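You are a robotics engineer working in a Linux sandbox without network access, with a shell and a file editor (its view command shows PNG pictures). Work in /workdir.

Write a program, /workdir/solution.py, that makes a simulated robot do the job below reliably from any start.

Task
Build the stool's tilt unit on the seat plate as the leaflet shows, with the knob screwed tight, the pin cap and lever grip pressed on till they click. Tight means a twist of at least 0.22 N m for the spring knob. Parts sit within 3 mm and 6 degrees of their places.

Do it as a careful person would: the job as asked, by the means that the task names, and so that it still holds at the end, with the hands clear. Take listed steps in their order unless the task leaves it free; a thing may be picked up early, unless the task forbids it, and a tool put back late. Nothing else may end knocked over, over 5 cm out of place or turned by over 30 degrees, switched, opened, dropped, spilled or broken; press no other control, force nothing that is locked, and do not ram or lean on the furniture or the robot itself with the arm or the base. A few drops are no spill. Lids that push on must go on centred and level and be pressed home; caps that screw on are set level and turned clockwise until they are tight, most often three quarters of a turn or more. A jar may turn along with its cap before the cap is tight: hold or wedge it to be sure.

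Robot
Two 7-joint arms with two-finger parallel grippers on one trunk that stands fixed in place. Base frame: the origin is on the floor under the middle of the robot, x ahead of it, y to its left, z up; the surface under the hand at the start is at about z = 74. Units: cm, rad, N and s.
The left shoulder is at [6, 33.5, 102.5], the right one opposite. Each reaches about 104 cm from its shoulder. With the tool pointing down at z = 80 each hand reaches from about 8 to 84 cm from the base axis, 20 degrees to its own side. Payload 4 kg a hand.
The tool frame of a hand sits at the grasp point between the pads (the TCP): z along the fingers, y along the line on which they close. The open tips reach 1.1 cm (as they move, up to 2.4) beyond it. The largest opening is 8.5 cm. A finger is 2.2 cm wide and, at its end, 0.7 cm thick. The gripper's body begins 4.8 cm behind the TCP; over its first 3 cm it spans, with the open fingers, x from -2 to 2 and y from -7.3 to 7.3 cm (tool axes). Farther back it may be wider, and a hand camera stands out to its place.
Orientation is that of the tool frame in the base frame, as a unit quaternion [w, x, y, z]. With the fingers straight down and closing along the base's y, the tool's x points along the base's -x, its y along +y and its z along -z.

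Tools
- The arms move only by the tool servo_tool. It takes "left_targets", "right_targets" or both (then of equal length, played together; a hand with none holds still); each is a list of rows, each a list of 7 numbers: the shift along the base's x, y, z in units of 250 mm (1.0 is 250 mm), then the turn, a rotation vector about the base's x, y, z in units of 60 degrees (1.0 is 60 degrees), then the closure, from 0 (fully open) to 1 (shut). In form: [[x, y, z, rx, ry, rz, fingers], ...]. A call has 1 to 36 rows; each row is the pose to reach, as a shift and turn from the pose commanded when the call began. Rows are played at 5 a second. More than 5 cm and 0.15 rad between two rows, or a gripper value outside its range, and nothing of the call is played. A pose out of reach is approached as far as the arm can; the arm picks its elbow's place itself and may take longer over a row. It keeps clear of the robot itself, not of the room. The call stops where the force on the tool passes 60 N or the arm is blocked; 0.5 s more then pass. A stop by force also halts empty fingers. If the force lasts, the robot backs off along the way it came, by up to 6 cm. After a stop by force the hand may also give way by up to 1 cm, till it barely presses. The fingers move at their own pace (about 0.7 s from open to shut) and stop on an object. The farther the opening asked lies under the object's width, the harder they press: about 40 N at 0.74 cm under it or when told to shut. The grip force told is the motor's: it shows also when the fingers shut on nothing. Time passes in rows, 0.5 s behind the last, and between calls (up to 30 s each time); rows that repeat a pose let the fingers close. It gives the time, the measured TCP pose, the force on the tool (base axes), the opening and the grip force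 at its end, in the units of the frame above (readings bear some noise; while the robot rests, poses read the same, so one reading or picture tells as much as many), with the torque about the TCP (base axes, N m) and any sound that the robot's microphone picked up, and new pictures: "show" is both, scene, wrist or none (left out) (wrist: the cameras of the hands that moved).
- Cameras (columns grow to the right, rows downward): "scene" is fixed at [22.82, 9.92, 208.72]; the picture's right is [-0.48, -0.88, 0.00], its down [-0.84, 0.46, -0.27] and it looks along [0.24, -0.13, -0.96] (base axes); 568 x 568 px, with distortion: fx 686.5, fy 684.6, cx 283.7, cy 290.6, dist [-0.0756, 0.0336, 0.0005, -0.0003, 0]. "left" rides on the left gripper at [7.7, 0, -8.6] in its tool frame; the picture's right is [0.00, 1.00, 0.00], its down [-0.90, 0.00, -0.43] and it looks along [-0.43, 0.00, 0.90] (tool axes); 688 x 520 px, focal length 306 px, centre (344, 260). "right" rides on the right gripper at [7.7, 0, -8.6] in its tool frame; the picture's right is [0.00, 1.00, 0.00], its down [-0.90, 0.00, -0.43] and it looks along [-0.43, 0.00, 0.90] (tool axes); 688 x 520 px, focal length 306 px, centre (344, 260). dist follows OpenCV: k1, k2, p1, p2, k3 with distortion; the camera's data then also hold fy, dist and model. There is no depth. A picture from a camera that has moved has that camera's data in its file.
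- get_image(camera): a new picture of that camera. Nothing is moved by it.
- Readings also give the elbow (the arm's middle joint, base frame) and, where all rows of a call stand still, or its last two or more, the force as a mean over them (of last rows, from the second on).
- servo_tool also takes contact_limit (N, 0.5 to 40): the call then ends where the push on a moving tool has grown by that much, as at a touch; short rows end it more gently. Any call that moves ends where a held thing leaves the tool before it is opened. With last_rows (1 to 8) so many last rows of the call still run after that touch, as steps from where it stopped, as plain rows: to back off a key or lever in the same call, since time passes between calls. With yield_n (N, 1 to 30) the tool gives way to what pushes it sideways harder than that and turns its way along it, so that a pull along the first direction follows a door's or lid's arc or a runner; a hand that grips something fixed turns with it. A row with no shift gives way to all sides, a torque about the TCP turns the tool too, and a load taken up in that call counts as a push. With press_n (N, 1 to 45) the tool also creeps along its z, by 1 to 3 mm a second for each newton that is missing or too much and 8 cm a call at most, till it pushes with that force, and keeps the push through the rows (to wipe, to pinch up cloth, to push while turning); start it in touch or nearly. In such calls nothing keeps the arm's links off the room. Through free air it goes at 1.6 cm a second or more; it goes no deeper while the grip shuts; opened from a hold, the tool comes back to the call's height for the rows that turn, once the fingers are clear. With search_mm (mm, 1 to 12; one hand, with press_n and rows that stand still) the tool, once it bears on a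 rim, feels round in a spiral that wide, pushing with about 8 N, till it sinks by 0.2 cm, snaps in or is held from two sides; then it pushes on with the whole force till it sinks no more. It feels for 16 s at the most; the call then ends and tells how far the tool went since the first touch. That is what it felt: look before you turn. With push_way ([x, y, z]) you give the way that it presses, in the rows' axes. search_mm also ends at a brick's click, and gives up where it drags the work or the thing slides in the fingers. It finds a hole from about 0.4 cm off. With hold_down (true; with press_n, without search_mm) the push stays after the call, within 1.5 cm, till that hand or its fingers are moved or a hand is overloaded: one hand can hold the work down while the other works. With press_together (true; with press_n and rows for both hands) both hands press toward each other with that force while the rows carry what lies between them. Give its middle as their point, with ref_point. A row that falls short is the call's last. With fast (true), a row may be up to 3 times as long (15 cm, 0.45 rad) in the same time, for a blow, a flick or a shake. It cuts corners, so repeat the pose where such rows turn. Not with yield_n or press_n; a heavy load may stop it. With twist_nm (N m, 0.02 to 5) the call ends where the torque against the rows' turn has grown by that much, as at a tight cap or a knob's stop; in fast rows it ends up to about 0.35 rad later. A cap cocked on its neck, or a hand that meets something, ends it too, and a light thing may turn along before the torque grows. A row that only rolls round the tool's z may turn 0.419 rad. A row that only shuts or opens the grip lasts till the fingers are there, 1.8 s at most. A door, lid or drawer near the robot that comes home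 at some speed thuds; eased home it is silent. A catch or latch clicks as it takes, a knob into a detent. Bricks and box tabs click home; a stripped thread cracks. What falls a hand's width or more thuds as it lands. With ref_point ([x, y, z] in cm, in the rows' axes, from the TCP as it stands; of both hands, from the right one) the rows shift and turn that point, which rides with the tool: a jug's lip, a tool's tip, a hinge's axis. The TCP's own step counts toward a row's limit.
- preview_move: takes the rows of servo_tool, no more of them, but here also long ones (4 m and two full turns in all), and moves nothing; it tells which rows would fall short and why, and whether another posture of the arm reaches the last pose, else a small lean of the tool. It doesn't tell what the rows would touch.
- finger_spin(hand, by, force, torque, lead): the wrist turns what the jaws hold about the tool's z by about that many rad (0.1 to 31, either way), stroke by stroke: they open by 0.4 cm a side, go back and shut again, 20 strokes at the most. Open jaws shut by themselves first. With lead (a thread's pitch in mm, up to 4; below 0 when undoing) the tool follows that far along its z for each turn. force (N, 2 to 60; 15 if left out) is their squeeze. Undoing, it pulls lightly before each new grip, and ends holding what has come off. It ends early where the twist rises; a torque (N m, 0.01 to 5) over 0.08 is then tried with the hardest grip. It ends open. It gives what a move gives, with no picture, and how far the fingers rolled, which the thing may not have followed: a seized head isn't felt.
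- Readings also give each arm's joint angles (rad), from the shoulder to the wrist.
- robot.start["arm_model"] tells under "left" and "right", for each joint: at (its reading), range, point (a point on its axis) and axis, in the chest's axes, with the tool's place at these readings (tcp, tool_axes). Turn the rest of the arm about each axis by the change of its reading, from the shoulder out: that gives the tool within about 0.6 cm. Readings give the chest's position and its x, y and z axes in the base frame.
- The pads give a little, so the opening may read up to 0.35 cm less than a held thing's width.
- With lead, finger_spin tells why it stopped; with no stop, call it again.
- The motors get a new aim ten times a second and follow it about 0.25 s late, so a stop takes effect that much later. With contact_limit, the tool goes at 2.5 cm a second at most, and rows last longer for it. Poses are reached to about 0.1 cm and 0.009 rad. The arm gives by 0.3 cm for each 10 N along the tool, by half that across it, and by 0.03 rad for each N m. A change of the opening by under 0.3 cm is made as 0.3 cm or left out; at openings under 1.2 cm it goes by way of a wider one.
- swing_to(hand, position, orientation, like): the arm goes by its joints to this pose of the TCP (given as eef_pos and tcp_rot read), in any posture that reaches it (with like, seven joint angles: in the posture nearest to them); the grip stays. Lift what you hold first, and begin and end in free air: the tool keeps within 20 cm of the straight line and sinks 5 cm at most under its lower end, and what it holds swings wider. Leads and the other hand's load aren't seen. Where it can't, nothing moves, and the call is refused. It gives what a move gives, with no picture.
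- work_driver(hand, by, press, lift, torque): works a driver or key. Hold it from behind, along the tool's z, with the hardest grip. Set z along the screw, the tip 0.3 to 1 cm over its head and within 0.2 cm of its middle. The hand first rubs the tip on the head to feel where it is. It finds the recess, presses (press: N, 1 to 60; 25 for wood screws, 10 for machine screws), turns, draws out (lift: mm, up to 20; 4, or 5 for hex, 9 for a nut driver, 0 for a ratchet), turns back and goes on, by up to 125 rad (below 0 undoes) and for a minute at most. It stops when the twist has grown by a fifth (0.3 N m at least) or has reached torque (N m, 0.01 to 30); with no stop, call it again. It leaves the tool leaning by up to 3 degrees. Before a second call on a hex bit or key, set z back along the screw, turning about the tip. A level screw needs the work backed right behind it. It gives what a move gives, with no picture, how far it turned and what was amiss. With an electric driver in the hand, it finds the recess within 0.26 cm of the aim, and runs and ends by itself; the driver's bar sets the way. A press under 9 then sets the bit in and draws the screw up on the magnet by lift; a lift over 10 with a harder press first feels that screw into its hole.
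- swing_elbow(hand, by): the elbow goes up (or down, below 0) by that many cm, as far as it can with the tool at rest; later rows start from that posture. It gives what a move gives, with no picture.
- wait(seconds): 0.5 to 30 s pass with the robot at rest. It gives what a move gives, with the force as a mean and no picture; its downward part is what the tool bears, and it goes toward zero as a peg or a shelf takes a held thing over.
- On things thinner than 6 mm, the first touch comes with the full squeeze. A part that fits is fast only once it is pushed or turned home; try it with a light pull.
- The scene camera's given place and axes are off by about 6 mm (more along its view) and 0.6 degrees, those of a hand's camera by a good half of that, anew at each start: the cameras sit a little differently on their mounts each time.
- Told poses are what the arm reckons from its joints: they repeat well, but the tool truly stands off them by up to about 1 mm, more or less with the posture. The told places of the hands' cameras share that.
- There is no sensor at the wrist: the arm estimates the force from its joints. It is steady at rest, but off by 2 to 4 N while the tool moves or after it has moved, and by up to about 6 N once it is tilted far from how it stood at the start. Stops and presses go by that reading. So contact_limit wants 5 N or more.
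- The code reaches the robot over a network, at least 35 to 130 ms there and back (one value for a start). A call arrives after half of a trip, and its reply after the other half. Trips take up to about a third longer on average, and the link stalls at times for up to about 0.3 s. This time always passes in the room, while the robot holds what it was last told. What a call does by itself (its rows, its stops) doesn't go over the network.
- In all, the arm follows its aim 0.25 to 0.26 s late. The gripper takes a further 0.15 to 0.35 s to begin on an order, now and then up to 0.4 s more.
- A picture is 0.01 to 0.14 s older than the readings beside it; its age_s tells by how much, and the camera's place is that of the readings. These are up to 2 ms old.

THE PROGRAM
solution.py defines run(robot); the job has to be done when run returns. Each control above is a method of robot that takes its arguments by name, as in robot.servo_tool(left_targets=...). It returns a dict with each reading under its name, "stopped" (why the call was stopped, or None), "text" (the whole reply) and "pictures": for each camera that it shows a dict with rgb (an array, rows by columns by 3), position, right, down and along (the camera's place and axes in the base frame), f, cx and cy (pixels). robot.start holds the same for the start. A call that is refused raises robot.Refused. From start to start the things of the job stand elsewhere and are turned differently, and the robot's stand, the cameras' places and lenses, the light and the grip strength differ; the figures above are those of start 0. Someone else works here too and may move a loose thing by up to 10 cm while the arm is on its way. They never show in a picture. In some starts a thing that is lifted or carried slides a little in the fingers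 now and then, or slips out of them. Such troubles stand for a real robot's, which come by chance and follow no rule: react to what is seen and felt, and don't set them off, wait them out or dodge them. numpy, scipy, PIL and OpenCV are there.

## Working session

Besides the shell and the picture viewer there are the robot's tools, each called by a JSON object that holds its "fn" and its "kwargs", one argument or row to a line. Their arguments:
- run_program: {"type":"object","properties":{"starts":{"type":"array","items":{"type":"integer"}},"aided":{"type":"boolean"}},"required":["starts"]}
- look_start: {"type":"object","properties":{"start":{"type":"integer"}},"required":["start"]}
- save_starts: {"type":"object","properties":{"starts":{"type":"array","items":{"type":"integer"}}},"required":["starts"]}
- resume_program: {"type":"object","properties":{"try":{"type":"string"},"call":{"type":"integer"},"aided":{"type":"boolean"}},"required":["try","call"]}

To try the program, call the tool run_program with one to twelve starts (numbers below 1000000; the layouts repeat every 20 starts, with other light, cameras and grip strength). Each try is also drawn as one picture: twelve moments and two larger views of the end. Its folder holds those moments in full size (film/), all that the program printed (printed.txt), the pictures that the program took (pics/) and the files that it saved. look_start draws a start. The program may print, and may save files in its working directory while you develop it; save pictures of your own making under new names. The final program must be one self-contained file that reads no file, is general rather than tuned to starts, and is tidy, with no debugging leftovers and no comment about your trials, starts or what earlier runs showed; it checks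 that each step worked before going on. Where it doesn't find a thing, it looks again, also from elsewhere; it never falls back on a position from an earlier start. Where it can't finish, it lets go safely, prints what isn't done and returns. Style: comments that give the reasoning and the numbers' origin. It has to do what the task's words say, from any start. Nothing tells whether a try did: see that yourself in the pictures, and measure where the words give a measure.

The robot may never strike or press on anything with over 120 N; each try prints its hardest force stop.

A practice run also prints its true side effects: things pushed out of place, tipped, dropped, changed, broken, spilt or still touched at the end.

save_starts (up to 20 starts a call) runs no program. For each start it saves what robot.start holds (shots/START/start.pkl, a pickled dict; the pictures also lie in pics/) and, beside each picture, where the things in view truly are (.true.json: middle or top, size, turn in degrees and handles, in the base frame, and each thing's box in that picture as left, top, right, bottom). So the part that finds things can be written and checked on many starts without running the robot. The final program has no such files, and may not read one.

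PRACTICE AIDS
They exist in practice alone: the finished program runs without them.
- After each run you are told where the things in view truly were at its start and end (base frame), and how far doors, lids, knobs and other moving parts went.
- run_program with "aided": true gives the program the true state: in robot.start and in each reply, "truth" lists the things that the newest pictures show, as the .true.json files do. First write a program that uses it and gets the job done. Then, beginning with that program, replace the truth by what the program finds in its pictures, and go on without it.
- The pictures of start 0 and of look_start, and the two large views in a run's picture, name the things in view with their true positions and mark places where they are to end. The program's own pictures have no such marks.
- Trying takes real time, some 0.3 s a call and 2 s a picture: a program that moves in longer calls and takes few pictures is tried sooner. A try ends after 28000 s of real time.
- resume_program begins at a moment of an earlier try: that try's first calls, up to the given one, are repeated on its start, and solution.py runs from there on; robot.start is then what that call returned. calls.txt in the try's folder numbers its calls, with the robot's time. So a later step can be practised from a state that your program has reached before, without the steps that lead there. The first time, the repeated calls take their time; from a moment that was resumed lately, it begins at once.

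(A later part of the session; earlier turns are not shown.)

```bash
cd /workdir && cat src/d_find.py
```

```text
# ---------------------------------------------------------------- finding the parts

def paint_map(view, plate, paint):
    """From 0 to 1, where a paint shows. Colours are taken against the board's wood in the same
    picture, which removes the light and the camera's cast; the limits lie between the paints."""
    if view.paint[0] != paint:
        colour = np.log(view.smooth + 6)
        X = apply(plate.home, level_grid((-18, 21), (-30, 31), 0, 1.0)).reshape(-1, 3)  # the board before the leaflet
        X = X[view.sees(X, margin=0.5) & (abs(X - plate.T[:3, 3])[:, :2] > [11, 9]).any(1)]
        pixels = sample(colour, view.pixel(X)[None])[0] if len(X) > 20 else colour[::8, ::8].reshape(-1, 3)
        pixels = pixels[np.argsort(pixels[:, 2] - pixels[:, 0])]
        r, light, b = np.moveaxis(colour - np.median(pixels[len(pixels) // 10:len(pixels) // 2], 0), 2, 0)
        red, blue = r - light, b - light
        plain = step(red, 0.25, 0.1) * step(blue, -0.2, -0.05) * step(blue, 0.6, 0.45)
        grey = plain * step(blue, 0.05, 0.17)
        view.paint = paint, {
            "red": step(red, 0.3, 0.55) * step(blue, -0.2, -0.05), "blue": step(blue, 0.42, 0.58),
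            "yellow": step(blue, -0.12, -0.3) * step(red, 0.32, 0.2),
            "black": plain * step(light, -0.4, -0.7) * np.maximum(grey, step(light, -0.9, -1.3)),
            "pale": grey * step(light, -0.7, -0.3),
            "mirror": np.maximum(grey, plain * step(light, -0.2, -0.55))}[paint].astype("f4"), {}
    return view.paint[1]


PAINT = dict(stop="red", cap="blue", spring="yellow", pin="yellow", housing="black", knob="black", grip="black",
             seat="pale", disc="pale", rod="pale", sleeve="mirror")
EITHER_WAY_UP = ("stop", "sleeve", "spring", "disc")


def clues(view, plate, kind, at):
    """Four maps at about 10 pixels a cm near `at`: the edges (as cos and sin of twice their angle), the
    part's paint, and what fingers and leaflet leave free. Also the scale against the picture."""
    level = int(np.clip(round(2 * np.log2(view.f[0] / max(apply(view.back, at)[2], 5) / 10)), 0, 3))
    painted, known = paint_map(view, plate, PAINT[kind]), view.paint[2]
    if view.free is None:
        v, u = np.mgrid[2:view.rgb.shape[0]:4, 2:view.rgb.shape[1]:4]
        rays = np.dstack([(np.dstack([u, v]) - view.centre) / view.f, np.ones(u.shape)]).reshape(-1, 3)
        free = view.sees(apply(view.T, rays * 20), margin=0.25)
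        free &= ~Body(LEAFLET, plate.home).hides(apply(view.T, rays * 90), view.eye)
        view.free = free.reshape(u.shape).astype("f4")
    if level not in known:
        scale = 2 ** (-level / 2)
        small = cv2.resize(view.smooth, None, fx=scale, fy=scale, interpolation=cv2.INTER_AREA)
        fit = lambda image: cv2.resize(image, small.shape[1::-1], interpolation=cv2.INTER_AREA)
        dx, dy = (cv2.Sobel(small, -1, *order, scale=1 / 8) for order in ((1, 0), (0, 1)))
        edges = np.dstack([(dx * dx - dy * dy).sum(2), 2 * (dx * dy).sum(2)])
        edges = cv2.GaussianBlur(edges / ((dx * dx + dy * dy).sum(2, keepdims=True) + 9 ** 2), (0, 0), 0.9)
        maps = np.dstack([edges, fit(painted), np.ones(small.shape[:2], "f4")])
        known[level] = np.pad(maps * fit(view.free)[..., None], ((1, 1), (1, 1), (0, 0))), scale
    return known[level]


def template_scores(views, plate, kind, T, shifts):
    """How well the part at T, moved by each of the shifts, fits the pictures' edges and paint."""
    shape, centre = SHAPES[kind], T[:3, 3]
    edge, paint, weight, count = np.zeros((4, len(shifts)))
    for view in views:
        maps, scale = clues(view, plate, kind, centre)
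        points, share, inner = shape.sketch(apply(inv(T), view.eye))
        X = apply(T, np.vstack([points[:, :3], points[:, :3] + 0.01 * points[:, 3:], inner]))
        uv, n = (view.pixel(X) + 0.5) * scale + 0.5, len(points)
        tx, ty = unit(uv[n:2 * n] - uv[:n]).T
        moved = (view.pixel(centre + shifts) - view.pixel(centre)) * scale
        got = sample(maps, np.vstack([uv[:n], uv[2 * n:]]).astype("f4") + moved[:, None].astype("f4"))
        edge += got[:, :n, 0] @ (share * (ty * ty - tx * tx)) - got[:, :n, 1] @ (share * 2 * tx * ty)
        weight += got[:, :n, 3] @ share
        paint += got[:, n:, 2].mean(1)
        count += got[:, n:, 3].mean(1)
    return edge / (weight + 0.15) * (0.15 + paint / (count + 0.1))


def attitudes(kind):
    """The ways in which a part may lie, so finely spaced that its rim moves by about 0.7 cm between them."""
    radius = SHAPES[kind].radius
    count = lambda tilt: int(max(1, 2 * np.pi * max(radius, 1.7) * tilt / 0.7))
    yaws = lambda tilt: np.linspace(0, 2 * np.pi, count(tilt), endpoint=False)
    if kind == "housing":
        return [turn(yaw * UP) @ turn(roll * EX) for yaw in yaws(1) for roll in rad([0, 90, 180, 270])]
    tilts = [90] if radius > 4 else np.arange(0, 91 if kind in EITHER_WAY_UP else 181, 22.5)
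    return [turn(yaw * UP) @ turn(tilt * EY) for tilt in rad(tilts) for yaw in yaws(np.sin(tilt))]


def best_views(views, X, count):
    """The nearest of the pictures that show most of these points."""
    merit = [view.sees(X).mean() / norm(view.eye - X.mean(0)) for view in views]
    return [views[i] for i in np.argsort(merit)[::-1][:count] if merit[i] > 0]


def quality(views, plate, part, others):
    """From 0 to 1: are the part's edges there, and does it show its paint?"""
    edges, amount = agreement(views, part, others)
    if part.kind == "rod":  # any long edge looks like the rod, but goes on beyond its ends
        edges -= max(agreement(views, Part("rod", part.T @ pose(z * UP)), others)[0] for z in (-14, 14)) / 2
    painted = []
    for view in views:
        X = apply(part.T, part.shape.sketch(apply(inv(part.T), view.eye))[2])
        X = X[view.sees(X, [b for b in others if b is not part])]
        if len(X):
            painted.extend(sample(paint_map(view, plate, PAINT[part.kind]), view.pixel(X)[None])[0])
    return edges * step(amount, 0, 12) * step(np.mean(painted or 0), 0.1, 0.65)


def ground(plate, X):
    """The height of what lies under these points: the table, the board or the plate's sheet."""
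    Y, Z = (apply(inv(T), X)[..., :2] for T in (plate.home, plate.T))
    on_board, on_plate = ((Y > BOARD[0]) & (Y < BOARD[1])).all(-1), (abs(Z) < [10, 8]).all(-1)
    return plate.T[2, 3] + BOARD_THICK * (on_board - 1.0) + SHEET * on_plate


def oddness(plate, kind, T):
    """A handicap for a slanting part: a small one if its middle hangs over an edge, else a large one."""
    if abs(np.sin(2 * rad(angle(T[:3, 2], UP)))) < 0.15:
        return 0
    under = ground(plate, apply(T, 1.2 * SHAPES[kind].cloud)).max()
    return 0.05 if under > ground(plate, T[:3, 3] + lattice([-0.3, 0.3], [-0.3, 0.3], [0])).min() else 0.15


def fitted(views, plate, kind, T, others, reaches=(5, 4, 3, 2.5, 2, 1.5)):
    """The part fitted from T on. One that stands or lies level stays so (a long one may slope a little),
    and it lies on the ground unless it is clearly higher, on a rest."""
    tilt = 0.25 if oddness(plate, kind, T) else 0.02 if SHAPES[kind].radius > 4 else 0.001
    part = Part(kind, T, (0.4, 0.4, 0.4, tilt, tilt, 0.25))
    adjust(views, [part], reaches[:3], others)
    gap = part.cloud()[:, 2].min() - ground(plate, part.T[:3, 3])
    if tilt < 0.1 and gap < 0.65:
        part.T[2, 3], part.slack[2] = part.T[2, 3] - gap, 0.01
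    adjust(views, [part], reaches[1:], others)
    if tilt > 0.1 and not oddness(plate, kind, part.T):
        z = part.T[:3, 2]
        level = swing(z, z * (UP if abs(z[2]) > 0.5 else 1 - UP)) @ part.T[:3, :3]
        return fitted(views, plate, kind, pose(part.T[:3, 3], level), others, reaches)
    return part


def right_way_round(views, plate, part, others):
    """Of a part and its twins turned end for end, the one that explains the most edge. Where the pictures
    can't tell, it lies as it is supplied: the way round in which it goes into the unit."""
    def merit(twin):
        share, amount = agreement(views, twin, others)
        as_supplied = twin.T[2, 2] > 0.5 or twin.T[2, 2] > -0.5 and twin.T[1, 2] > 0.9
        return (share - 0.3) * amount * (1.15 if as_supplied else 1)

    axes = () if part.kind in EITHER_WAY_UP else np.eye(3) if part.kind == "housing" else [EX]
    twins, shifts = [part], np.outer(np.arange(-1.2, 1.3, 0.15), part.T[:3, 2])
    for T in (part.T @ pose(R=turn(np.pi * axis)) for axis in axes):
        T = shifted(T, shifts[template_scores(views, plate, part.kind, T, shifts).argmax()])
        twins.append(fitted(views, plate, part.kind, T, others))
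    return max(twins, key=merit)


def guesses(views, plate, kind, others, floor):
    """Rough poses of a part: for each attitude, where its paint and its rim show in a view from above.

    That view is the mean of the pictures, laid onto the level of the rim, where they all agree.
    """
    shape, cell, levels, found = SHAPES[kind], 0.4, {}, {}
    area = ((-14, 13), (-8, 8)) if floor else ((-26, 36), (-48, 38))  # the unit, or the board and the table round it
    grid = apply(plate.home, level_grid(*area, floor, cell))
    hull = lambda X: cv2.convexHull(((X @ plate.home[:3, :3])[:, 1::-1] / cell).round().astype("i4"))
    unclaimed = np.ones(grid.shape[:2], "f4")
    for body in others:
        if body is not plate and (not floor or body.cloud()[:, 2].max() > grid[0, 0, 2] + 0.2):
            cv2.fillConvexPoly(unclaimed, hull(body.cloud() - grid[0, 0]), 0)
    for R in attitudes(kind):
        X, half = shape.cloud @ R.T, int(shape.radius / cell) + 5
        wide = norm(X[:, :2], axis=1) > 0.9 * norm(X[:, :2], axis=1).max()
        upright = abs(R[2, 2]) > 0.99
        level = max(round(2 * (upright * X[wide, 2].max() - X[:, 2].min())) / 2, 1.5 * (shape.radius > 4))
        if level not in levels:
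            total = 0
            for view in views:
                maps, scale = clues(view, plate, kind, apply(view.T, [0, 0, 30]))
                got = sample(maps, (view.pixel(grid + level * UP) + 0.5) * scale + 0.5)
                total = total + np.dstack([np.hypot(got[..., 0], got[..., 1]), got[..., 2:]])
            levels[level] = [total[..., k] / (total[..., 2] + 0.2) * unclaimed for k in (0, 1)]
        edge, paint = levels[level]
        inside = cv2.fillConvexPoly(np.zeros((2 * half + 1,) * 2, "f4"), hull(X) + half, 1)
        rim, around = inside - cv2.erode(inside, None), cv2.dilate(inside, None, iterations=3) - inside
        mean = lambda image, mask: cv2.filter2D(image, -1, mask / mask.sum())
        fit = mean(paint, inside) * (0.1 + mean(edge, rim) - mean(edge, around) + 0.3 * (1 - mean(paint, around)))
        peaks = np.flatnonzero((fit == cv2.dilate(fit, np.ones((9, 9)))) & (fit > 0.02))
        for i in peaks[np.argsort(-fit.flat[peaks])[:12 if upright else 4]]:
            T = pose(grid.reshape(-1, 3)[i] - X[:, 2].min() * UP, R)
            found.setdefault(round(R[2, 2], 2), []).append((fit.flat[i] * (1 - 4 * oddness(plate, kind, T)), T))
    keep = 20 if kind == "housing" else 36  # of each tilt
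    return [T for alike in found.values() for _, T in sorted(alike, key=lambda g: -g[0])[:keep]]


def find(views, plate, kind, others, floor=0):
    """The part of this kind that fits the pictures best, and its quality; `others` are known already.
    With a `floor` it is looked for on the unit, at that height."""
    # It may lie on the table, on the board's edge, on the board, or up to 1.3 higher on a rest.
    shifts = lattice(np.arange(-0.8, 0.9, 0.2), np.arange(-0.8, 0.9, 0.2), [-0.9, -0.45, 0, 0.5, 1, 1.3])
    tried, chosen = [], {}
    for T in guesses(views, plate, kind, others, floor):
        spot = tuple((T[:2, 3] / 2).round())
        if spot not in chosen:
            chosen[spot] = best_views(views, T[:3, 3] + lattice(*[[-1, 1]] * 3) * [1.5, 1.5, 0.5], 5)
        scores = template_scores(chosen[spot], plate, kind, T, shifts)
        score = scores.max() * (1 - 2 * oddness(plate, kind, T))
        tried.append((score, shifted(T, shifts[scores.argmax()]), chosen[spot]))
    fits = []
    for _, T, seen in sorted(tried, key=lambda t: -t[0]):
        if len(fits) == 5:
            break
        core = apply(T, 0.7 * SHAPES[kind].cloud)
        if max(body.fills(core).mean() for body in others) < 0.2 and all(
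                norm(T[:3, 3] - F[:3, 3]) > 1.5 or abs(T[:3, 2] @ F[:3, 2]) < 0.95 for _, F, _, _ in fits):
            part = fitted(seen, plate, kind, T, others)
            fits.append((quality(seen, plate, part, others) - oddness(plate, kind, part.T), T, part, seen))
    if not fits:
        return None, 0
    score, _, part, seen = max(fits, key=lambda f: f[0])
    return right_way_round(seen, plate, part, others), score


def find_near(view, plate, part, others):
    """A part that should lie within 1.5 cm of its known place, and its quality, from one close picture."""
    tilt = 0.1 if oddness(plate, part.kind, part.T) else 0.002
    shifts, fits = lattice(*[np.arange(-1.5, 1.6, 0.15)] * 2, [0]), []
    for shift in (0, shifts[template_scores([view], plate, part.kind, part.T, shifts).argmax()]):
        seen = Part(part.kind, shifted(part.T, shift), (0.3, 0.3, 0.04, tilt, tilt, 0.1))
        adjust([view], [seen], (6, 4, 3, 2, 1.5, 1.5), others)
        fits.append((seen, quality([view], plate, seen, others)))
    return max(fits, key=lambda f: f[1])


def find_entered(views, plate, kind, place, others):
    """A part that sits in its place or part of the way in, and its quality."""
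    fits = []
    for short in np.arange(-0.8 * (kind == "knob"), place.run, 0.4):
        part = Part(kind, shifted(place.T, -short * place.way), (0.15, 0.15, 0.15, 0.03, 0.03, 0.03))
        seen = best_views(views, part.cloud()[::20], 3)
        adjust(seen, [part], (4, 3, 2), others)
        fits.append((part, quality(seen, plate, part, others)))
    return max(fits, key=lambda f: f[1])


def find_held(view, plate, part, others, slide, guided):
    """The part in the fingers, and the agreement of its edges. One picture tells how far away it is only to
    0.1, so a shift across the sight of over 0.03 counts as a slide along `slide`, the way it was last loaded.
    A part that is `guided` by its stud or hole can only have slid that way."""
    ray, closing = unit(part.T[:3, 3] - view.eye), view.tool[:3, 1]
    across, slide = unit(np.cross(closing, ray)), unit(slide - closing * (slide @ closing))
    across *= np.sign(across @ slide) or 1
    give = 0.002 if guided or part.kind == "rod" else 0.01  # the picture says little about the thin rod's slope

    def fit(T, depth=0.012, pitch=give):
        held = Part(part.kind, T, (0.1, 0.03, depth, 0.005, pitch, 0.005))
        held.axes = np.c_[across, closing, ray]
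        adjust([view], [held], (5, 4, 3, 2, 1.5, 1.5), others)
        share, amount = agreement([view], held, others)
        return held, share, share * amount

    near = fit(part.T)
    shift = (near[0].T - part.T)[:3, 3] @ across
    if shift > 0.03 and slide @ across > 0.3:
        near = fit(shifted(part.T, slide * (shift - 0.03) / (slide @ across)))
    # It may also have slid far or elsewhere, or have turned between the pads.
    fits, depth = [], 0.02 if part.kind == "stop" else 0.3  # the size of squeezed rubber tells no distance
    for pitch, way in [(0, slide)] if guided else itertools.product(rad(np.arange(-36, 37, 9)), (slide, across)):
        T, shifts = pose(part.T[:3, 3], turn(pitch * closing) @ part.T[:3, :3]), np.outer(np.arange(-2, 2.1, 0.1), way)
        T = shifted(T, shifts[template_scores([view], plate, part.kind, T, shifts).argmax()])
        fits.append(fit(T) if guided else fit(T, depth, 0.07))
    far = max([near] + [f for f in fits if f[2] > near[2]], key=lambda f: f[1])  # not by hiding edges
    note("held", shift, near[1], far[1], (far[0].T[:3, 3] - part.T[:3, 3]) @ far[0].axes, np.degrees(rotvec(far[0].T[:3, :3] @ part.T[:3, :3].T) @ closing))
    return (far if far[1] > near[1] + 0.15 else near)[:2]
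```

```bash
cd /workdir && cat src/a_shapes.py; cat src/c_view.py | head -170
```

```text
"""Builds the stool's tilt unit on the seat plate, in the leaflet's order.

Every part is found by fitting its outline to the hand cameras' pictures. Just before a part goes
in, one picture shows both it and the plate, so that the errors of arm and camera mount cancel;
the last millimetre is left to touch. Lengths are in cm, poses are 4 x 4 matrices in the base frame.
"""
import itertools
import re

import cv2
import numpy as np
from scipy.spatial import ConvexHull, cKDTree
from scipy.spatial.transform import Rotation

inv, norm, rad = np.linalg.inv, np.linalg.norm, np.radians
EX, EY, UP = np.eye(3)
HANDS = ("left", "right")
SIDE = {"left": 1, "right": -1}
OTHER = {"left": "right", "right": "left"}


class Trouble(Exception):
    """A step did not work out; the text says what was seen or felt."""


# ---------------------------------------------------------------- geometry

def unit(v):
    v = np.asarray(v, float)
    return v / np.maximum(norm(v, axis=-1, keepdims=True), 1e-12)


def turn(vector):
    return Rotation.from_rotvec(vector).as_matrix()


def rotvec(R):
    return Rotation.from_matrix(R).as_rotvec()


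def pose(p=(0, 0, 0), R=np.eye(3)):
    T = np.eye(4)
    T[:3, :3], T[:3, 3] = R, p
    return T


def twist(x):
    return pose(x[:3], turn(x[3:]))


def apply(T, X):
    return np.asarray(X) @ T[:3, :3].T + T[:3, 3]


def shifted(T, by):
    return pose(T[:3, 3] + by, T[:3, :3])


def angle(a, b):
    return np.degrees(np.arccos(np.clip(unit(a) @ unit(b), -1, 1)))


def swing(a, b):
    """The smallest rotation that takes direction a to direction b."""
    axis = np.cross(a, b)
    if norm(axis) < 1e-9:
        axis = np.cross(a, EX if abs(a[0]) < 0.9 else EY)
    return turn(unit(axis) * rad(angle(a, b)))


def lattice(*ranges):
    return np.stack(np.meshgrid(*ranges, indexing="ij"), -1).reshape(-1, len(ranges))


def level_grid(x, y, z, cell):
    """Rows by columns of points over the ranges x and y, at the height z."""
    return np.stack(np.meshgrid(np.arange(*x, cell), np.arange(*y, cell), z, indexing="ij"), -1)[:, :, 0]


def step(x, low, high):
    """Rises from 0 at low to 1 at high."""
    return np.clip((x - low) / (high - low), 0, 1)


class Piece:
    """A solid or a hole round its own z: a profile of (radius, z), drawn out by `half` to a box."""

    def __init__(self, radius, z0, z1, bevel=(0, 0), at=(0, 0, 0), R=np.eye(3), half=(0, 0),
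                 hole=False, foot=True, trust=(1, 1)):
        low = [(radius - bevel[0], z0)] if bevel[0] else []
        high = [(radius - bevel[1], z1)] if bevel[1] else []
        self.profile = np.array(low + [(radius, z0 + bevel[0]), (radius, z1 - bevel[1])] + high)
        self.T, self.back = pose(at, R), inv(pose(at, R))
        self.half, self.hole = np.array(half, float), hole
        self.foot = foot  # whether the lowest rim shows as an edge of its own
        self.trust = trust  # how much its rims and its sides count in a fit
        self.box = np.array([[*(-self.half - radius), z0], [*(self.half + radius), z1]])

    def contains(self, X):
        """Solids count as 0.2 mm thinner, so that no edge is hidden by its own face."""
        Y, skin = apply(self.back, X), -0.02 if self.hole else 0.02
        r = norm(np.maximum(abs(Y[..., :2]) - self.half, 0), axis=-1)
        limit = np.interp(Y[..., 2], self.profile[:, 1], self.profile[:, 0]) - skin
        return (Y[..., 2] > self.box[0, 2] + skin) & (Y[..., 2] < self.box[1, 2] - skin) & (r <= limit)

    def faces(self):
        """Points on the outside of a box."""
        pitch = max(0.6, self.half.max() / 18)
        X = lattice(*[np.linspace(a, b, int((b - a) / pitch) + 2) for a, b in self.box.T])
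        return apply(self.T, X[((X == self.box[0]) | (X == self.box[1])).any(1) & self.half.any()])

    def edges(self):
        """Rows of point, tangent, the normals of the faces on both sides, length, sharpness and trust."""
        radius, pitch = self.profile[:, 0].max(), 0.15  # 2 to 3 pixels in a close picture
        n = 8 if radius < 0.1 else 24 if radius < 0.7 else 40
        phi = (np.arange(n) + 0.5) * 2 * np.pi / n
        ray = lambda a: np.c_[np.cos(a), np.sin(a)]
        corner = np.sign(ray(phi)) * self.half
        outward, centre, straight = [ray(phi)], [corner], [np.zeros(n)]
        for k, sign in itertools.product((0, 1), (1, -1)):
            count = int(np.ceil(2 * self.half[k] / pitch))
            d = np.zeros((count, 2))
            d[:, 1 - k] = sign
            c = d * self.half
            c[:, k] = ((np.arange(count) + 0.5) * 2 / max(count, 1) - 1) * self.half[k]
            outward.append(d), centre.append(c), straight.append(np.full(count, pitch))
        d, c, straight = map(np.concatenate, (outward, centre, straight))
        slope = np.diff(self.profile, axis=0)
        faces = np.vstack([[0, -1], unit(slope[:, ::-1] * [1, -1]) * (-1 if self.hole else 1), [0, 1]])
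        spin = lambda d, face: np.c_[d * face[0], np.full(len(d), face[1])]
        rows = []
        for i, (r, z) in list(enumerate(self.profile))[0 if self.foot else 1:]:
            one = np.ones(len(d))
            rows.append(np.c_[c + d * r, z * one, -d[:, 1], d[:, 0], 0 * one, spin(d, faces[i]),
                              spin(d, faces[i + 1]), np.where(straight, straight, 2 * np.pi * r / n),
                              (1 - faces[i] @ faces[i + 1]) * one, self.trust[0] * one])
        for i in range(0 if self.hole else len(slope)):
            count, one = int(round(slope[i, 1] / pitch)), np.ones(n)
            for k in range(count):
                r, z = self.profile[i] + slope[i] * (k + 0.5) / count
                rows.append(np.c_[corner + ray(phi) * r, z * one, spin(ray(phi), unit(slope[i])),
                                  spin(ray(phi - np.pi / n), faces[i + 1]),
                                  spin(ray(phi + np.pi / n), faces[i + 1]), pitch * one, 0 * one,
                                  self.trust[1] * one])
        E = np.vstack(rows)
        E[:, :12] = (E[:, :12].reshape(-1, 3) @ self.T[:3, :3].T).reshape(-1, 12)
        E[:, :3] += self.T[:3, 3]
        return E


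class Shape:
    """Solids with holes in them, as edges for the cameras and as a cloud of points for the hands."""

    def __init__(self, *pieces):
        self.solids = [p for p in pieces if not p.hole]
        self.holes = [p for p in pieces if p.hole]
        self.E = np.vstack([p.edges() for p in pieces])
        self.radius, self.sketches = norm(self.E[:, :3], axis=1).max(), {}
        X = np.vstack([self.E[:, :3]] + [p.faces() for p in self.solids])
        self.cloud = X[np.unique((X / 0.25).round(), axis=0, return_index=True)[1]]

    def blocks(self, X, ways):
        """Which of the rays from the points X along `ways` run through the shape."""
        hit = np.zeros(len(X), bool)
        for solid in self.solids:
            d = ways @ solid.T[:3, :3]
            t = (solid.box[:, None] - apply(solid.back, X)) / np.where(abs(d) < 1e-9, 1e-9, d)
            near, far = np.maximum(t.min(0).max(1), 0.08), t.max(0).min(1)
            i = np.flatnonzero((near < far) & ~hit)
            if len(i):
                t = np.linspace(near[i], far[i], 26 if self.holes else 8, axis=1)[:, 1:-1, None]
                P = X[i, None] + ways[i, None] * t
                inside = solid.contains(P)
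                for hole in self.holes:
                    inside &= ~hole.contains(P)
                hit[i] = inside.any(1)
        return hit

    def outline(self, eye):
        """The edges seen from eye, and for each whether it is a contour (else it is a crease)."""
        sight = eye - self.E[:, :3]
        a, b = (np.einsum("ij,ij->i", sight, self.E[:, k:k + 3]) > 0 for k in (6, 9))
        i = np.flatnonzero((a != b) | (a & b & (self.E[:, 13] > 0.25)))
        i = i[~self.blocks(self.E[i, :3], unit(sight[i]))]
        return self.E[i], (a != b)[i]

    def sketch(self, eye):
        """A coarse outline, kept for like views: 48 points with tangents, their shares, and points inside."""
        key = tuple((unit(eye) * 8).round())
        if key not in self.sketches:
            way = unit(key)
            E, contour = self.outline(25 * way)
            share = np.cumsum(E[:, 12] * norm(np.cross(E[:, 3:6], way), axis=1) * np.where(contour, 1, 0.5))
            E = E[np.searchsorted(share, (np.arange(48) + 0.5) / 48 * share[-1])]
            side = unit(np.cross(way, [0.3, 0.5, 0.8]))
            around = np.array([side, -side, np.cross(way, side), np.cross(side, way)])
            X = (E[:, None, :3] + 0.25 * around).reshape(-1, 3)
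            X = X[self.blocks(X - 20 * way, np.tile(way, (len(X), 1)))]
            self.sketches[key] = E[:, :6], np.full(48, 1 / 48), X[::len(X) // 24 + 1] if len(X) else np.zeros((1, 3))
        return self.sketches[key]


class Body:
    """A shape at a pose. `slack` says how well the pose is known: cm and rad along and about `axes`."""

    def __init__(self, shape, T, slack=(0.001,) * 6, axes=np.eye(3)):
        self.shape, self.T, self.slack, self.axes = shape, T.copy(), np.array(slack, float), axes
        self.riders = []  # the bodies that move along with it

    def move_to(self, T):
        for body in self.riders:
            body.T = T @ inv(self.T) @ body.T
        self.T = T.copy()

    def hides(self, X, eye):
        return self.shape.blocks(apply(inv(self.T), X), unit(eye - X) @ self.T[:3, :3])

    def fills(self, X):
        return np.any([solid.contains(apply(inv(self.T), X)) for solid in self.shape.solids], axis=0)

    def cloud(self):
        return apply(self.T, self.shape.cloud)


# ---------------------------------------------------------------- the kit
# All sizes were measured on the parts with the calibrated hand cameras, to about 0.02 cm. The plate's
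# frame lies under its middle, on the board: x points to the leaflet and y to the left.

ALONG_Y = turn([-np.pi / 2, 0, 0])  # lays a part's own z along y
SHEET, STUD_X, STUD_TOP, PEG_X, PEG_Y, PEG_TOP = 0.4, -6.5, 10.9, 6.6, 1.48, 1.22
PIVOT_Z = SHEET + 1.0 + 1.5  # a stop and half the housing above the sheet
DECK = PIVOT_Z + 1.5  # the housing's top
POCKET_X, LEVER_X = 4.3, 7.3  # from the housing's middle
BOARD = np.array([[-19, -31], [41, 31]])  # its corners; it is 0.9 thick
BOARD_THICK = 0.9

PLATE = Shape(
    Piece(1.6, 0, SHEET, half=(8.4, 6.39), foot=False),
    Piece(0.39, SHEET, STUD_TOP, (0, 0.19), (STUD_X, 0, 0), foot=False),
    *[Piece(0.35, 0, SHEET, at=(8.01 * i, 6.2 * j, 0), hole=True, foot=False) for i in (1, -1) for j in (1, -1)],
    *[piece for j in (1, -1) for piece in (
        Piece(0.39, SHEET, PEG_TOP, (0, 0.12), (PEG_X, PEG_Y * j, 0), foot=False),
        Piece(0.03, SHEET, DECK, at=(0, 2.85 * j, 0), half=(1.78, 0.15), foot=False),
        Piece(0.03, DECK, 4.77, at=(0, 2.99 * j, 0), half=(1.78, 0.01), foot=False),
        Piece(0.535, -0.18, 0.18, at=(0, 2.85 * j, PIVOT_Z + 0.03), R=ALONG_Y, hole=True))])

LEAFLET = Shape(Piece(0.1, -0.6, 30.2, at=(20.3, 0, 0.4), R=turn([0, rad(30), 0]), half=(0.2, 21.3)))

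# Each part's frame lies in its middle. Its z points up in the finished unit, or left for those that lie.
SHAPES = {
    "stop": Shape(Piece(0.975, -0.5, 0.5, (0.06, 0.06)), Piece(0.47, -0.5, 0.5, hole=True)),
    "housing": Shape(Piece(0.52, -1.5, 1.5, half=(7.98, 2.08)),
                     Piece(0.44, -1.5, 1.5, at=(-6, 0, 0), hole=True),
                     Piece(1.73, -0.9, 1.5, at=(POCKET_X, 0, 0), hole=True, foot=False),
                     Piece(0.53, -2.6, 2.6, at=(0.5, 0, 0), R=ALONG_Y, hole=True),
                     Piece(0.44, -1.7, 2.6, at=(LEVER_X, 0, 0), R=ALONG_Y.T, hole=True, foot=False)),
    "pin": Shape(Piece(0.495, -4.3, 3.1, (0.19, 0)), Piece(0.89, 3.1, 4.3, (0.05, 0.05))),
    "cap": Shape(Piece(0.87, -0.8, 0.8, (0.3, 0)), Piece(0.53, -0.4, 0.8, hole=True, foot=False)),
    "sleeve": Shape(Piece(1.71, -2, 2, (0.13, 0.13)), Piece(1.4, -2, 2, hole=True)),
    "seat": Shape(Piece(1.89, -0.7, 0.1, (0.05, 0.05)), Piece(0.99, 0.1, 0.7, (0, 0.06), foot=False),
                  Piece(0.44, -0.7, 0.7, hole=True)),
    "spring": Shape(Piece(1.52, -2, 1.87, (0.36, 0.02)), Piece(1.16, -2, 1.87, hole=True, foot=False)),
    "disc": Shape(Piece(1.79, -0.15, 0.15), Piece(0.46, -0.15, 0.15, hole=True)),
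    # The knob's twelve lobes are taken as round, at their mean radius.
    "knob": Shape(Piece(2.24, -1.3, 0.52, (0.3, 0), trust=(0.4, 0.4)), Piece(1.92, 0.52, 1.34, (0, 0.33), foot=False),
                  Piece(0.45, -0.6, 1.3, R=turn([np.pi, 0, 0]), hole=True, foot=False)),
    # The rod's sides mirror the wood, so that less than its radius of 0.39 shows.
    "rod": Shape(Piece(0.34, -7, 2.44, (0.17, 0), trust=(1, 0.3)), Piece(0.6, 2.44, 2.8, (0.08, 0.08)),
                 Piece(0.34, 2.8, 7, (0, 0.08), trust=(1, 0.3))),
    "grip": Shape(Piece(0.88, -2.1, 2.1, (0.29, 0.06)), Piece(0.5, 0, 2.1, hole=True, foot=False)),
}


class Part(Body):
    def __init__(self, kind, T, slack=(0.001,) * 6):
        super().__init__(SHAPES[kind], T, slack)
        self.kind, self.doubtful = kind, False  # doubtful: it has to be looked for before it is taken


# ---------------------------------------------------------------- pictures

def sample(image, uv):
    return cv2.remap(image, uv.astype("f4"), None, cv2.INTER_LINEAR)


class View:
    """One picture of a hand camera, with the camera's pose and the hand that hides some of it."""

    def __init__(self, picture, hand, width, mount):
        self.rgb, self.hand, self.gripper = picture["rgb"], hand, Gripper.at(width)
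        self.f = np.array([picture["f"], picture.get("fy", picture["f"])])
        self.centre = np.array([picture["cx"], picture["cy"]]) - 0.5
        if "dist" in picture:
            K = np.array([[self.f[0], 0, self.centre[0]], [0, self.f[1], self.centre[1]], [0, 0, 1]])
            self.rgb = cv2.undistort(self.rgb, K, np.array(picture["dist"], float))
        self.smooth = cv2.GaussianBlur(self.rgb.astype("f4"), (0, 0), 0.7)
        u, _, vt = np.linalg.svd(np.array([picture[k] for k in ("right", "down", "along")]).T)
        self.told = pose(picture["position"], u @ vt)
        self.mount, self.error = mount, np.zeros(6)  # the camera's own offset, and the arm's at this pose
        self.paint, self.free = (None,), None  # maps worked out from the picture, kept for reuse
        self.place()

    def place(self):
        self.T = self.told @ twist(self.error) @ twist(self.mount)
        self.tool = self.told @ twist(self.error) @ inv(CAMERA)
        self.back, self.eye = inv(self.T), self.T[:3, 3]

    def pixel(self, X):
        Y = apply(self.back, X)
        return Y[..., :2] / np.maximum(Y[..., 2:], 1) * self.f + self.centre

    def inside(self, uv):
        return ((uv > 2) & (uv < np.array(self.rgb.shape[1::-1]) - 3)).all(-1)

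    def sees(self, X, others=(), margin=0.15):
        to_tool = inv(self.tool)
        seen = self.inside(self.pixel(X)) & ~self.gripper.hides(apply(to_tool, X), apply(to_tool, self.eye), margin)
        for body in others:
            seen[seen] = ~body.hides(X[seen], self.eye)
        return seen

    def match(self, body, reach, others=()):
        """Looks for each visible edge of the body within `reach` pixels to both sides of where it should be."""
        E, contour = body.shape.outline(apply(inv(body.T), self.eye))
        X = apply(body.T, E[:, :3])
        seen = self.sees(X, [b for b in others if b is not body])
        if seen.sum() < 6:
            return None
        E, contour, X = E[seen], contour[seen], X[seen]
        uv = self.pixel(X)
        tangent = (self.pixel(X + 0.01 * E[:, 3:6] @ body.T[:3, :3].T) - uv) / 0.01
        length, tangent = norm(tangent, axis=1) * E[:, 12], unit(tangent)
        normal = tangent[:, ::-1] * [-1, 1]
        offsets = np.arange(-reach - 1.5, reach + 1.6, 0.5)
        across = uv[:, None] + offsets[:, None] * normal[:, None]
        colour = sum(cv2.remap(self.smooth, (across + k * tangent[:, None]).astype("f4"), None, cv2.INTER_LINEAR,
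                               borderMode=cv2.BORDER_REPLICATE) for k in (-1, 0, 1)) / 3
        slope = norm(colour[:, 2:] - colour[:, :-2], axis=2)
        before, here, after, offsets = slope[:, :-2], slope[:, 1:-1], slope[:, 2:], offsets[2:-2]
        merit = ((here >= before) & (here > after)) * np.sqrt(here) * np.exp(-(offsets / reach) ** 2)
        best = np.arange(len(X)), merit.argmax(1)
        found = merit[best] > 0
        miss = offsets[best[1]] + 0.25 * (after - before)[best] / np.maximum((2 * here - before - after)[best], 1e-6)
        clear = found * here[best] ** 2 / (here[best] ** 2 + 6 ** 2)  # grain gives about 3 levels a pixel
        Y = apply(self.back, X)
        gain = normal * self.f / Y[:, 2:]
        pull = np.c_[gain, -(gain * Y[:, :2]).sum(1) / Y[:, 2]]  # pixels for each cm along the camera's axes
        return dict(X=X, Y=Y, uv=uv, contour=contour, pull=pull, miss=miss * found, clear=clear,
                    share=np.minimum(length, 3) / 3 * np.where(contour, 1, 0.4 * np.sqrt(E[:, 13])) * E[:, 14])


ARM_SLACK = np.array([0.06] * 3 + [0.002] * 3)  # the told poses are off by up to 1 mm
MOUNT_SLACK = np.array([0.35, 0.35, 0.6] + [0.007] * 3)  # as told for the hand cameras; more along their view


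def with_riders(bodies):
    return [b for body in bodies for b in (body, *body.riders)]


def adjust(views, bodies, reaches=(4, 3, 2, 1.5, 1.5), others=(), cameras=None, mounts=False):
    """Moves the bodies, within their slack, till their edges lie on those in the pictures.

    With `cameras` (a slack) each picture's pose may give too, and with `mounts` each camera's seat.
    It is a robust Gauss-Newton fit; an edge counts as found to 0.5 pixels.
    """
    starts, others = [b.T.copy() for b in bodies], list(dict.fromkeys([*with_riders(bodies), *others]))
    first_view, first_mount = len(bodies), len(bodies) + len(views)
    slot = lambda k: np.arange(6 * k, 6 * k + 6)
    for reach in reaches:
        H, g = np.zeros((6 * first_mount + 12,) * 2), np.zeros(6 * first_mount + 12)

        def prior(k, slack, offset, axes=np.eye(3)):
            A = np.kron(np.eye(2), axes) / slack
            H[np.ix_(slot(k), slot(k))] += A @ A.T
            g[slot(k)] -= A @ A.T @ offset

        for k, (body, start) in enumerate(zip(bodies, starts)):
            moved = np.r_[body.T[:3, 3] - start[:3, 3], rotvec(body.T[:3, :3] @ start[:3, :3].T)]
            prior(k, body.slack, moved, body.axes)
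        for k, view in enumerate(views):
            prior(first_view + k, *((1e-5, np.zeros(6)) if cameras is None else (cameras, view.error)))
        seats = {view.hand: view.mount for view in views}
        for k, hand in enumerate(HANDS):
            prior(first_mount + k, *((MOUNT_SLACK, seats[hand]) if mounts and hand in seats else (1e-5, np.zeros(6))))
        for (i, body), (k, view) in itertools.product(enumerate(bodies), enumerate(views)):
            for m in filter(None, (view.match(b, reach, others) for b in with_riders([body]))):
                pull = m["pull"] @ view.T[:3, :3].T
                camera = -np.c_[m["pull"], np.cross(m["Y"], m["pull"])]
                J = np.c_[pull, np.cross(m["X"] - body.T[:3, 3], pull), camera, camera]
                weight = m["share"] * m["clear"] / (1 + (m["miss"] / (0.4 * reach)) ** 2) / 0.5 ** 2
                at = np.r_[slot(i), slot(first_view + k), slot(first_mount + HANDS.index(view.hand))]
                H[np.ix_(at, at)] += J.T @ (J * weight[:, None])
                g[at] += J.T @ (weight * m["miss"])
        x = np.linalg.solve(H, g).reshape(-1, 6)
        for body, dx in zip(bodies, x):
            body.move_to(pose(body.T[:3, 3] + dx[:3], turn(dx[3:]) @ body.T[:3, :3]))
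        for hand in seats if mounts else ():
            seats[hand] += x[first_mount + HANDS.index(hand)]
        for view, dx in zip(views, x[first_view:]):
            view.error += dx
            view.place()


def agreement(views, body, others=()):
    """The share of the body's visible edges that the pictures show within a pixel, and how much edge that is."""
    found = list(filter(None, (view.match(b, 2, others) for view in views for b in with_riders([body]))))
    total = sum(m["share"].sum() for m in found)
    good = sum((m["share"] * m["clear"] * np.exp(-(m["miss"] / 1.1) ** 2)).sum() for m in found)
    return good / max(total, 1e-6), total


def find_plate(views, height):
    """The plate's rough pose: where the top view is grey just inside its 20 x 16 outline and wooden just
    outside. All of the table that the arms can work on is searched."""
    cell = 0.4
    grid = level_grid((35, 105), (-50, 50), height, cell)
    total, count = np.zeros(grid.shape[:2], "f4"), np.zeros(grid.shape[:2], "f4")
    for view in views:
        seen = view.sees(grid.reshape(-1, 3), margin=0.6).reshape(total.shape)
        colour = np.log(sample(view.smooth, view.pixel(grid)) + 8)
        blue = colour[..., 2] - colour[..., 0]
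        total += seen * step(blue - np.median(blue[seen]) if seen.any() else blue, -0.2, 0.5)
        count += seen
    grey = np.where(count > 0, total / np.maximum(count, 1), 0.4).astype("f4")
    x, y = np.mgrid[-36:37, -36:37] * cell
    best = (-np.inf, None)
    for yaw in rad(np.arange(-30, 31, 2)):
        u, v = x * np.cos(yaw) + y * np.sin(yaw), y * np.cos(yaw) - x * np.sin(yaw)
        sides = []
        for out, along in ((u - 10, v), (-u - 10, v), (v - 8, u), (-v - 8, u)):
            kernel = np.where((abs(out) < 1.5) & (abs(along) < 6.5), -np.sign(out), 0)
            sides.append(cv2.filter2D(grey, -1, (kernel / abs(kernel).sum()).astype("f4")))
        score = np.min(sides, 0) + np.mean(sides, 0)
        if score.max() > best[0]:
            best = score.max(), pose(grid.reshape(-1, 3)[score.argmax()] - SHEET * UP, turn(yaw * UP))
    return best[1]
```

```bash
cd /workdir && ls runs | tail -40 && d=$(ls -d runs/029*5008*) && cat $d/printed.txt && grep -n -i "refus\|stop" $d/calls.txt | cut -c1-220 | head -40; cat dev/trace.py; cat dev/full.py; cat dev/build.sh; cat dev/sum.sh; cat dev/n.sh
```

```text
025_start1
026_start40
026_start42
026_start45
027_start43
027_start44
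027_start46
027_start47
027_start48
027_start49
027_start51
027_start53
027_start54
027_start55
027_start56
027_start58
028_start41
028_start50
028_start52
028_start57
028_start59
028_start63
028_start64
028_start67
028_start71
028_start73
028_start76
028_start78
029_start1000
029_start10011
029_start11013
029_start12016
029_start2002
029_start3005
029_start4006
029_start5008
029_start6009
029_start7014
029_start8015
029_start9003
Trying the pivot pin again, because the pin slipped out of the fingers.
Trying the pin cap again, because row 1 steps farther than a row can; nothing moved.
"""trace.py DIR a b : calls of a final-file run, with the camera pose of each picture; 'pics' adds a sheet"""
import sys,json,glob,re,os,numpy as np,cv2
sys.path.insert(0,'/workdir/dev'); from tools import sheet
d,a,b=sys.argv[1],int(sys.argv[2]),int(sys.argv[3])
pics=sorted(f for f in glob.glob(d+'/pics/*.json') if not os.path.basename(f).startswith('000'))
k=0; line=''; ims=[]; labels=[]
for l in open(d+'/calls.txt'):
    n,t,_,name=l.split()[:4]; n=int(n); rest=' '.join(l.split()[4:])
    if name=='get_image':
        f=pics[k]; k+=1
        if a<=n<=b:
            j=json.load(open(f)); print(line,f'| {n} {t} PIC',os.path.basename(f)[:-5],np.round(j['position'],1).tolist()); line=''
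            ims.append(f[:-5]+'.png'); labels.append(n)
    elif a<=n<=b: line+=f' {n}:{name[:2]}@{t}'+(f'[{rest}]' if rest else '')
print(line)
if len(sys.argv)>4:
    want=[int(x) for x in sys.argv[4].split(',')]; crop=len(sys.argv)>5
    sel=[(cv2.imread(i)[::-1,::-1],l) for i,l in zip(ims,labels) if l in want]
    sheet([cv2.resize(i[60:360,194:494],(330,330)) if crop else cv2.resize(i,(440,332)) for i,_ in sel],4 if crop else 3,labels=[l for _,l in sel])
import sys,traceback; sys.path.insert(0,'/workdir/dev')
import main as M, rec
from main import *
def go(robot,n0=0,state=None,first=0,last=13):
    d=rec.Dev(M,robot,n0)
    try:
        job=d.load(state) if state else Job(d.rec)
        try:
            if not state: job.take_stock()
            job.build()
            d.note('ALL DONE')
        except (Trouble,robot.Refused) as t:
            d.note('GAVE UP',t); job.free_hands()
        for arm in job.arms.values(): job.park(arm)
    except Exception: d.note('CRASH',traceback.format_exc()[-900:])
#!/bin/bash
cd /workdir; cat src/[a-z]_*.py > dev/main.py
#!/bin/bash
# short summary of runs
for d in "$@"; do echo "#### $d"; grep -E "TROUBLE|GAVE|CRASH|ALL DONE|search|snap|spin.*stopped|lost|Error" $d/notes.txt | sed -E "s/squeeze ([0-9]+) .*(heard: [a-z]+).*/squeeze \1 \2/; s/spin ([-0-9.]+) .*stopped: (.{20}).*/spin \1 \2/" | cut -c1-${W:-200}; done
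#!/bin/bash
grep -vE "\] (${X:-held}) " $1/notes.txt | awk -F'[[ ]' -v a=$2 -v b=$3 '$2>=a && $2<=b' | sed -E 's/stopped in row ([0-9]+) \(.*/STOP\1/; s/ [0-9]+s\]/]/' | cut -c1-${W:-170}
```

```bash
cd /workdir; cat dev/tools.py; cat t39.py | head -50; cat t40.py | head -60
```

```text
import sys,pickle,cv2,numpy as np
sys.path.insert(0,'/workdir/dev')
import main as M
np.set_printoptions(suppress=True,linewidth=200,precision=3)
def overlay(view,bodies,centre=None,half=None,size=500,others=(),flip=True,draw=True):
    """crop round centre (3d) with half size (px); edges drawn"""
    if centre is None: centre=bodies[0].T[:3,3]
    c=view.pixel(np.array(centre,float))
    if half is None: half=1.25*bodies[0].shape.radius*view.f[0]/max(M.apply(view.back,centre)[2],3)
    s=size/(2*half)
    A=np.array([[s,0,size/2-s*c[0]],[0,s,size/2-s*c[1]]])
    im=cv2.warpAffine(view.rgb[...,::-1],A,(size,size),flags=cv2.INTER_CUBIC)
    for b in bodies if draw else ():
        m=view.match(b,2,[*bodies,*others])
        if m is None: continue
        for uv,cl,mi in zip(m['uv'],m['clear'],m['miss']):
            p=A@np.r_[uv,1]; good=cl*np.exp(-(mi/1.1)**2)
            cv2.circle(im,(int(p[0]*8),int(p[1]*8)),8,(0,255,0) if good>0.5 else (255,0,255),-1,cv2.LINE_AA,3)
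    return np.ascontiguousarray(im[::-1,::-1]) if flip else im
def sheet(ims,cols,out='pics/a.png',labels=None):
    ims=[i.copy() for i in ims]
    for k,l in enumerate(labels or []): cv2.putText(ims[k],str(l),(4,14),0,0.45,(0,255,255),1)
    H=max(i.shape[0] for i in ims);W=max(i.shape[1] for i in ims)
    ims=[np.pad(i,((0,H-i.shape[0]),(0,W-i.shape[1]),(0,0))) for i in ims]
    while len(ims)%cols: ims.append(np.zeros_like(ims[0]))
    cv2.imwrite(out,np.vstack([np.hstack(ims[i:i+cols]) for i in range(0,len(ims),cols)]))
import json,glob,os,re
NAMES={'rubber stop':'stop','rocker housing':'housing','pivot pin':'pin','lift sleeve':'sleeve','spring seat':'seat','coil spring':'spring','spring disc':'disc','lever rod':'rod','pin cap':'cap','spring knob':'knob','lever grip':'grip'}
def truth(start):
    out=[]
    for f in glob.glob(f'/workdir/shots/{start%20}/pics/*.true.json'):
        for t in json.load(open(f))['things']:
            if t['name'] in NAMES and not any(o['centre']==t['centre'] for o in out): out.append(dict(t,kind=NAMES[t['name']]))
    return out
def survey(d):
    raws,touch=pickle.load(open(d+'/survey.pkl','rb'))
    c=d+'/cal.pkl'
    if not os.path.exists(c):
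        mounts={h:np.zeros(6) for h in M.HANDS}
        views=[M.View(p,h,w,mounts[h]) for p,h,w in raws]
        plate=M.Body(M.Shape(M.PLATE.solids[0]), M.find_plate(views[:1], 75.2), (1, 1, 0.3, 1e-4, 1e-4, 0.05))
        M.adjust(views[:1], [plate], (12, 8, 6, 4, 3, 2), cameras=M.MOUNT_SLACK)
        plate.T[2, 3], plate.slack[2] = touch, 0.001
        M.adjust(views, [plate], (20, 16, 12, 8, 6, 4, 3), cameras=M.ARM_SLACK, mounts=True)
        plate.shape = M.PLATE
        M.adjust(views, [plate], (4, 3, 2, 2, 1.5, 1.5), cameras=M.ARM_SLACK, mounts=True)
        pickle.dump((mounts,[v.error for v in views],plate.T),open(c,'wb'))
    mounts,errors,T=pickle.load(open(c,'rb'))
    views=[M.View(p,h,w,mounts[h]) for p,h,w in raws]
    for v,e in zip(views,errors): v.error=e; v.place()
    pl=M.Body(M.PLATE,T); pl.home=T.copy()
    return views,pl,int(d.split('start')[-1])
SURVEYS=sorted(glob.glob('/workdir/runs/01[01]_start*'))
def load(path):
    class U(pickle.Unpickler):
        def persistent_load(u,k): return None if k in('view','robot') else getattr(M,k) if k in('PLATE','LEAFLET') else M.SHAPES[k]
    return U(open(path,'rb')).load()
def loadview(path):
    raw,mount,error,bodies=pickle.load(open(path,'rb'))
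    v=M.View(*raw,mount.copy()); v.error=error; v.place()
    return v,[M.Body(M.PLATE,T) if k=='plate' else M.Part(k,T) for k,T in bodies]
def loadviews(path):
    out=[]
    for raw,mount,error in pickle.load(open(path,'rb')):
        v=M.View(*raw,mount.copy()); v.error=error; v.place(); out.append(v)
    return out
import sys; sys.path.insert(0,'dev')
from tools import *
from main import *
import glob,re
for d in sorted(glob.glob('runs/028_start*')):
    job=load(glob.glob(d+'/state*_step0.pkl')[0]); t=open(d+'/notes.txt').read()
    P={p.kind:p for p in job.bench.loose}
    print(d[-2:],' '.join(f"{k} slope {np.degrees(P[k].T[2,2]):5.2f} z {P[k].T[2,3]-job.plate.T[2,3]:.2f} |" for k in('rod','pin','grip','cap')),'housing',np.degrees(P['housing'].T[2,:2]).round(2),'sights rod',t.count('sight rod'),'pin',t.count('sight pin'), 'plate z %.2f'%job.plate.T[2,3])
import sys; sys.path.insert(0,'dev')
from tools import *
from main import *
import glob,re
ims=[];labels=[]
for s,n in ((41,374),(41,377),(52,358),(52,361),(73,394),(73,397),(78,368),(78,371),(50,372),(59,377),(63,441),(76,443)):
    d=f'runs/028_start{s}'; raw,mount,error,bodies=pickle.load(open(f'{d}/v{n:03d}.pkl','rb'))
    v=View(*raw,mount.copy()); v.error=error; v.place()
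    rod=Part('rod',bodies[0][1]); housing=[Part(k,T) for k,T in bodies if k=='housing'][0]
    v.rgb=(255*(v.rgb/255)**0.5).astype('u1')
    im=overlay(v,[rod,housing],centre=apply(rod.T,[0,0,5.5]),half=36,size=320)
    ims.append(im); labels.append(f'{s}:{n}')
sheet(ims,4,labels=labels)
```

```bash
cd /workdir && d=runs/029_start5008 && ls $d && wc -l $d/calls.txt && head -5 $d/calls.txt && awk 'NF>4' $d/calls.txt | head -30; for d in runs/029_*; do echo "== $d"; cat $d/printed.txt; done
```

```text
calls.txt
film
film.png
pics
printed.txt
solution.py
516 runs/029_start5008/calls.txt
1 2.0 s swing_to
2 4.1 s swing_to
3 5.2 s servo_tool
4 5.3 s get_image
5 8.2 s swing_to
== runs/029_start1000
Trying the left stop again, because the stop slipped out of the fingers.
== runs/029_start10011
Trying the housing again, because the housing slipped out of the fingers.
== runs/029_start11013
Trying the stop on the stud again, because the stop does not go in.
Trying the left stop again, because the stop does not sit in its place.
== runs/029_start12016
Trying the left stop again, because the fingers can't get at the stop.
Trying the left stop again, because the stop does not sit in its place.
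Trying the spring again, because the spring slipped out of the fingers.
Trying the spring again, because the spring slipped out of the fingers.
== runs/029_start2002
== runs/029_start3005
Trying the right stop again, because the stop does not go in.
Trying the knob again, because the knob slipped out of the fingers.
== runs/029_start4006
Trying the pin cap again, because the cap does not sit in its place.
== runs/029_start5008
Trying the pivot pin again, because the pin slipped out of the fingers.
Trying the pin cap again, because row 1 steps farther than a row can; nothing moved.
== runs/029_start6009
== runs/029_start7014
Trying the spring again, because the spring slipped out of the fingers.
Trying the lever rod again, because the rod does not go in.
== runs/029_start8015
== runs/029_start9003
```

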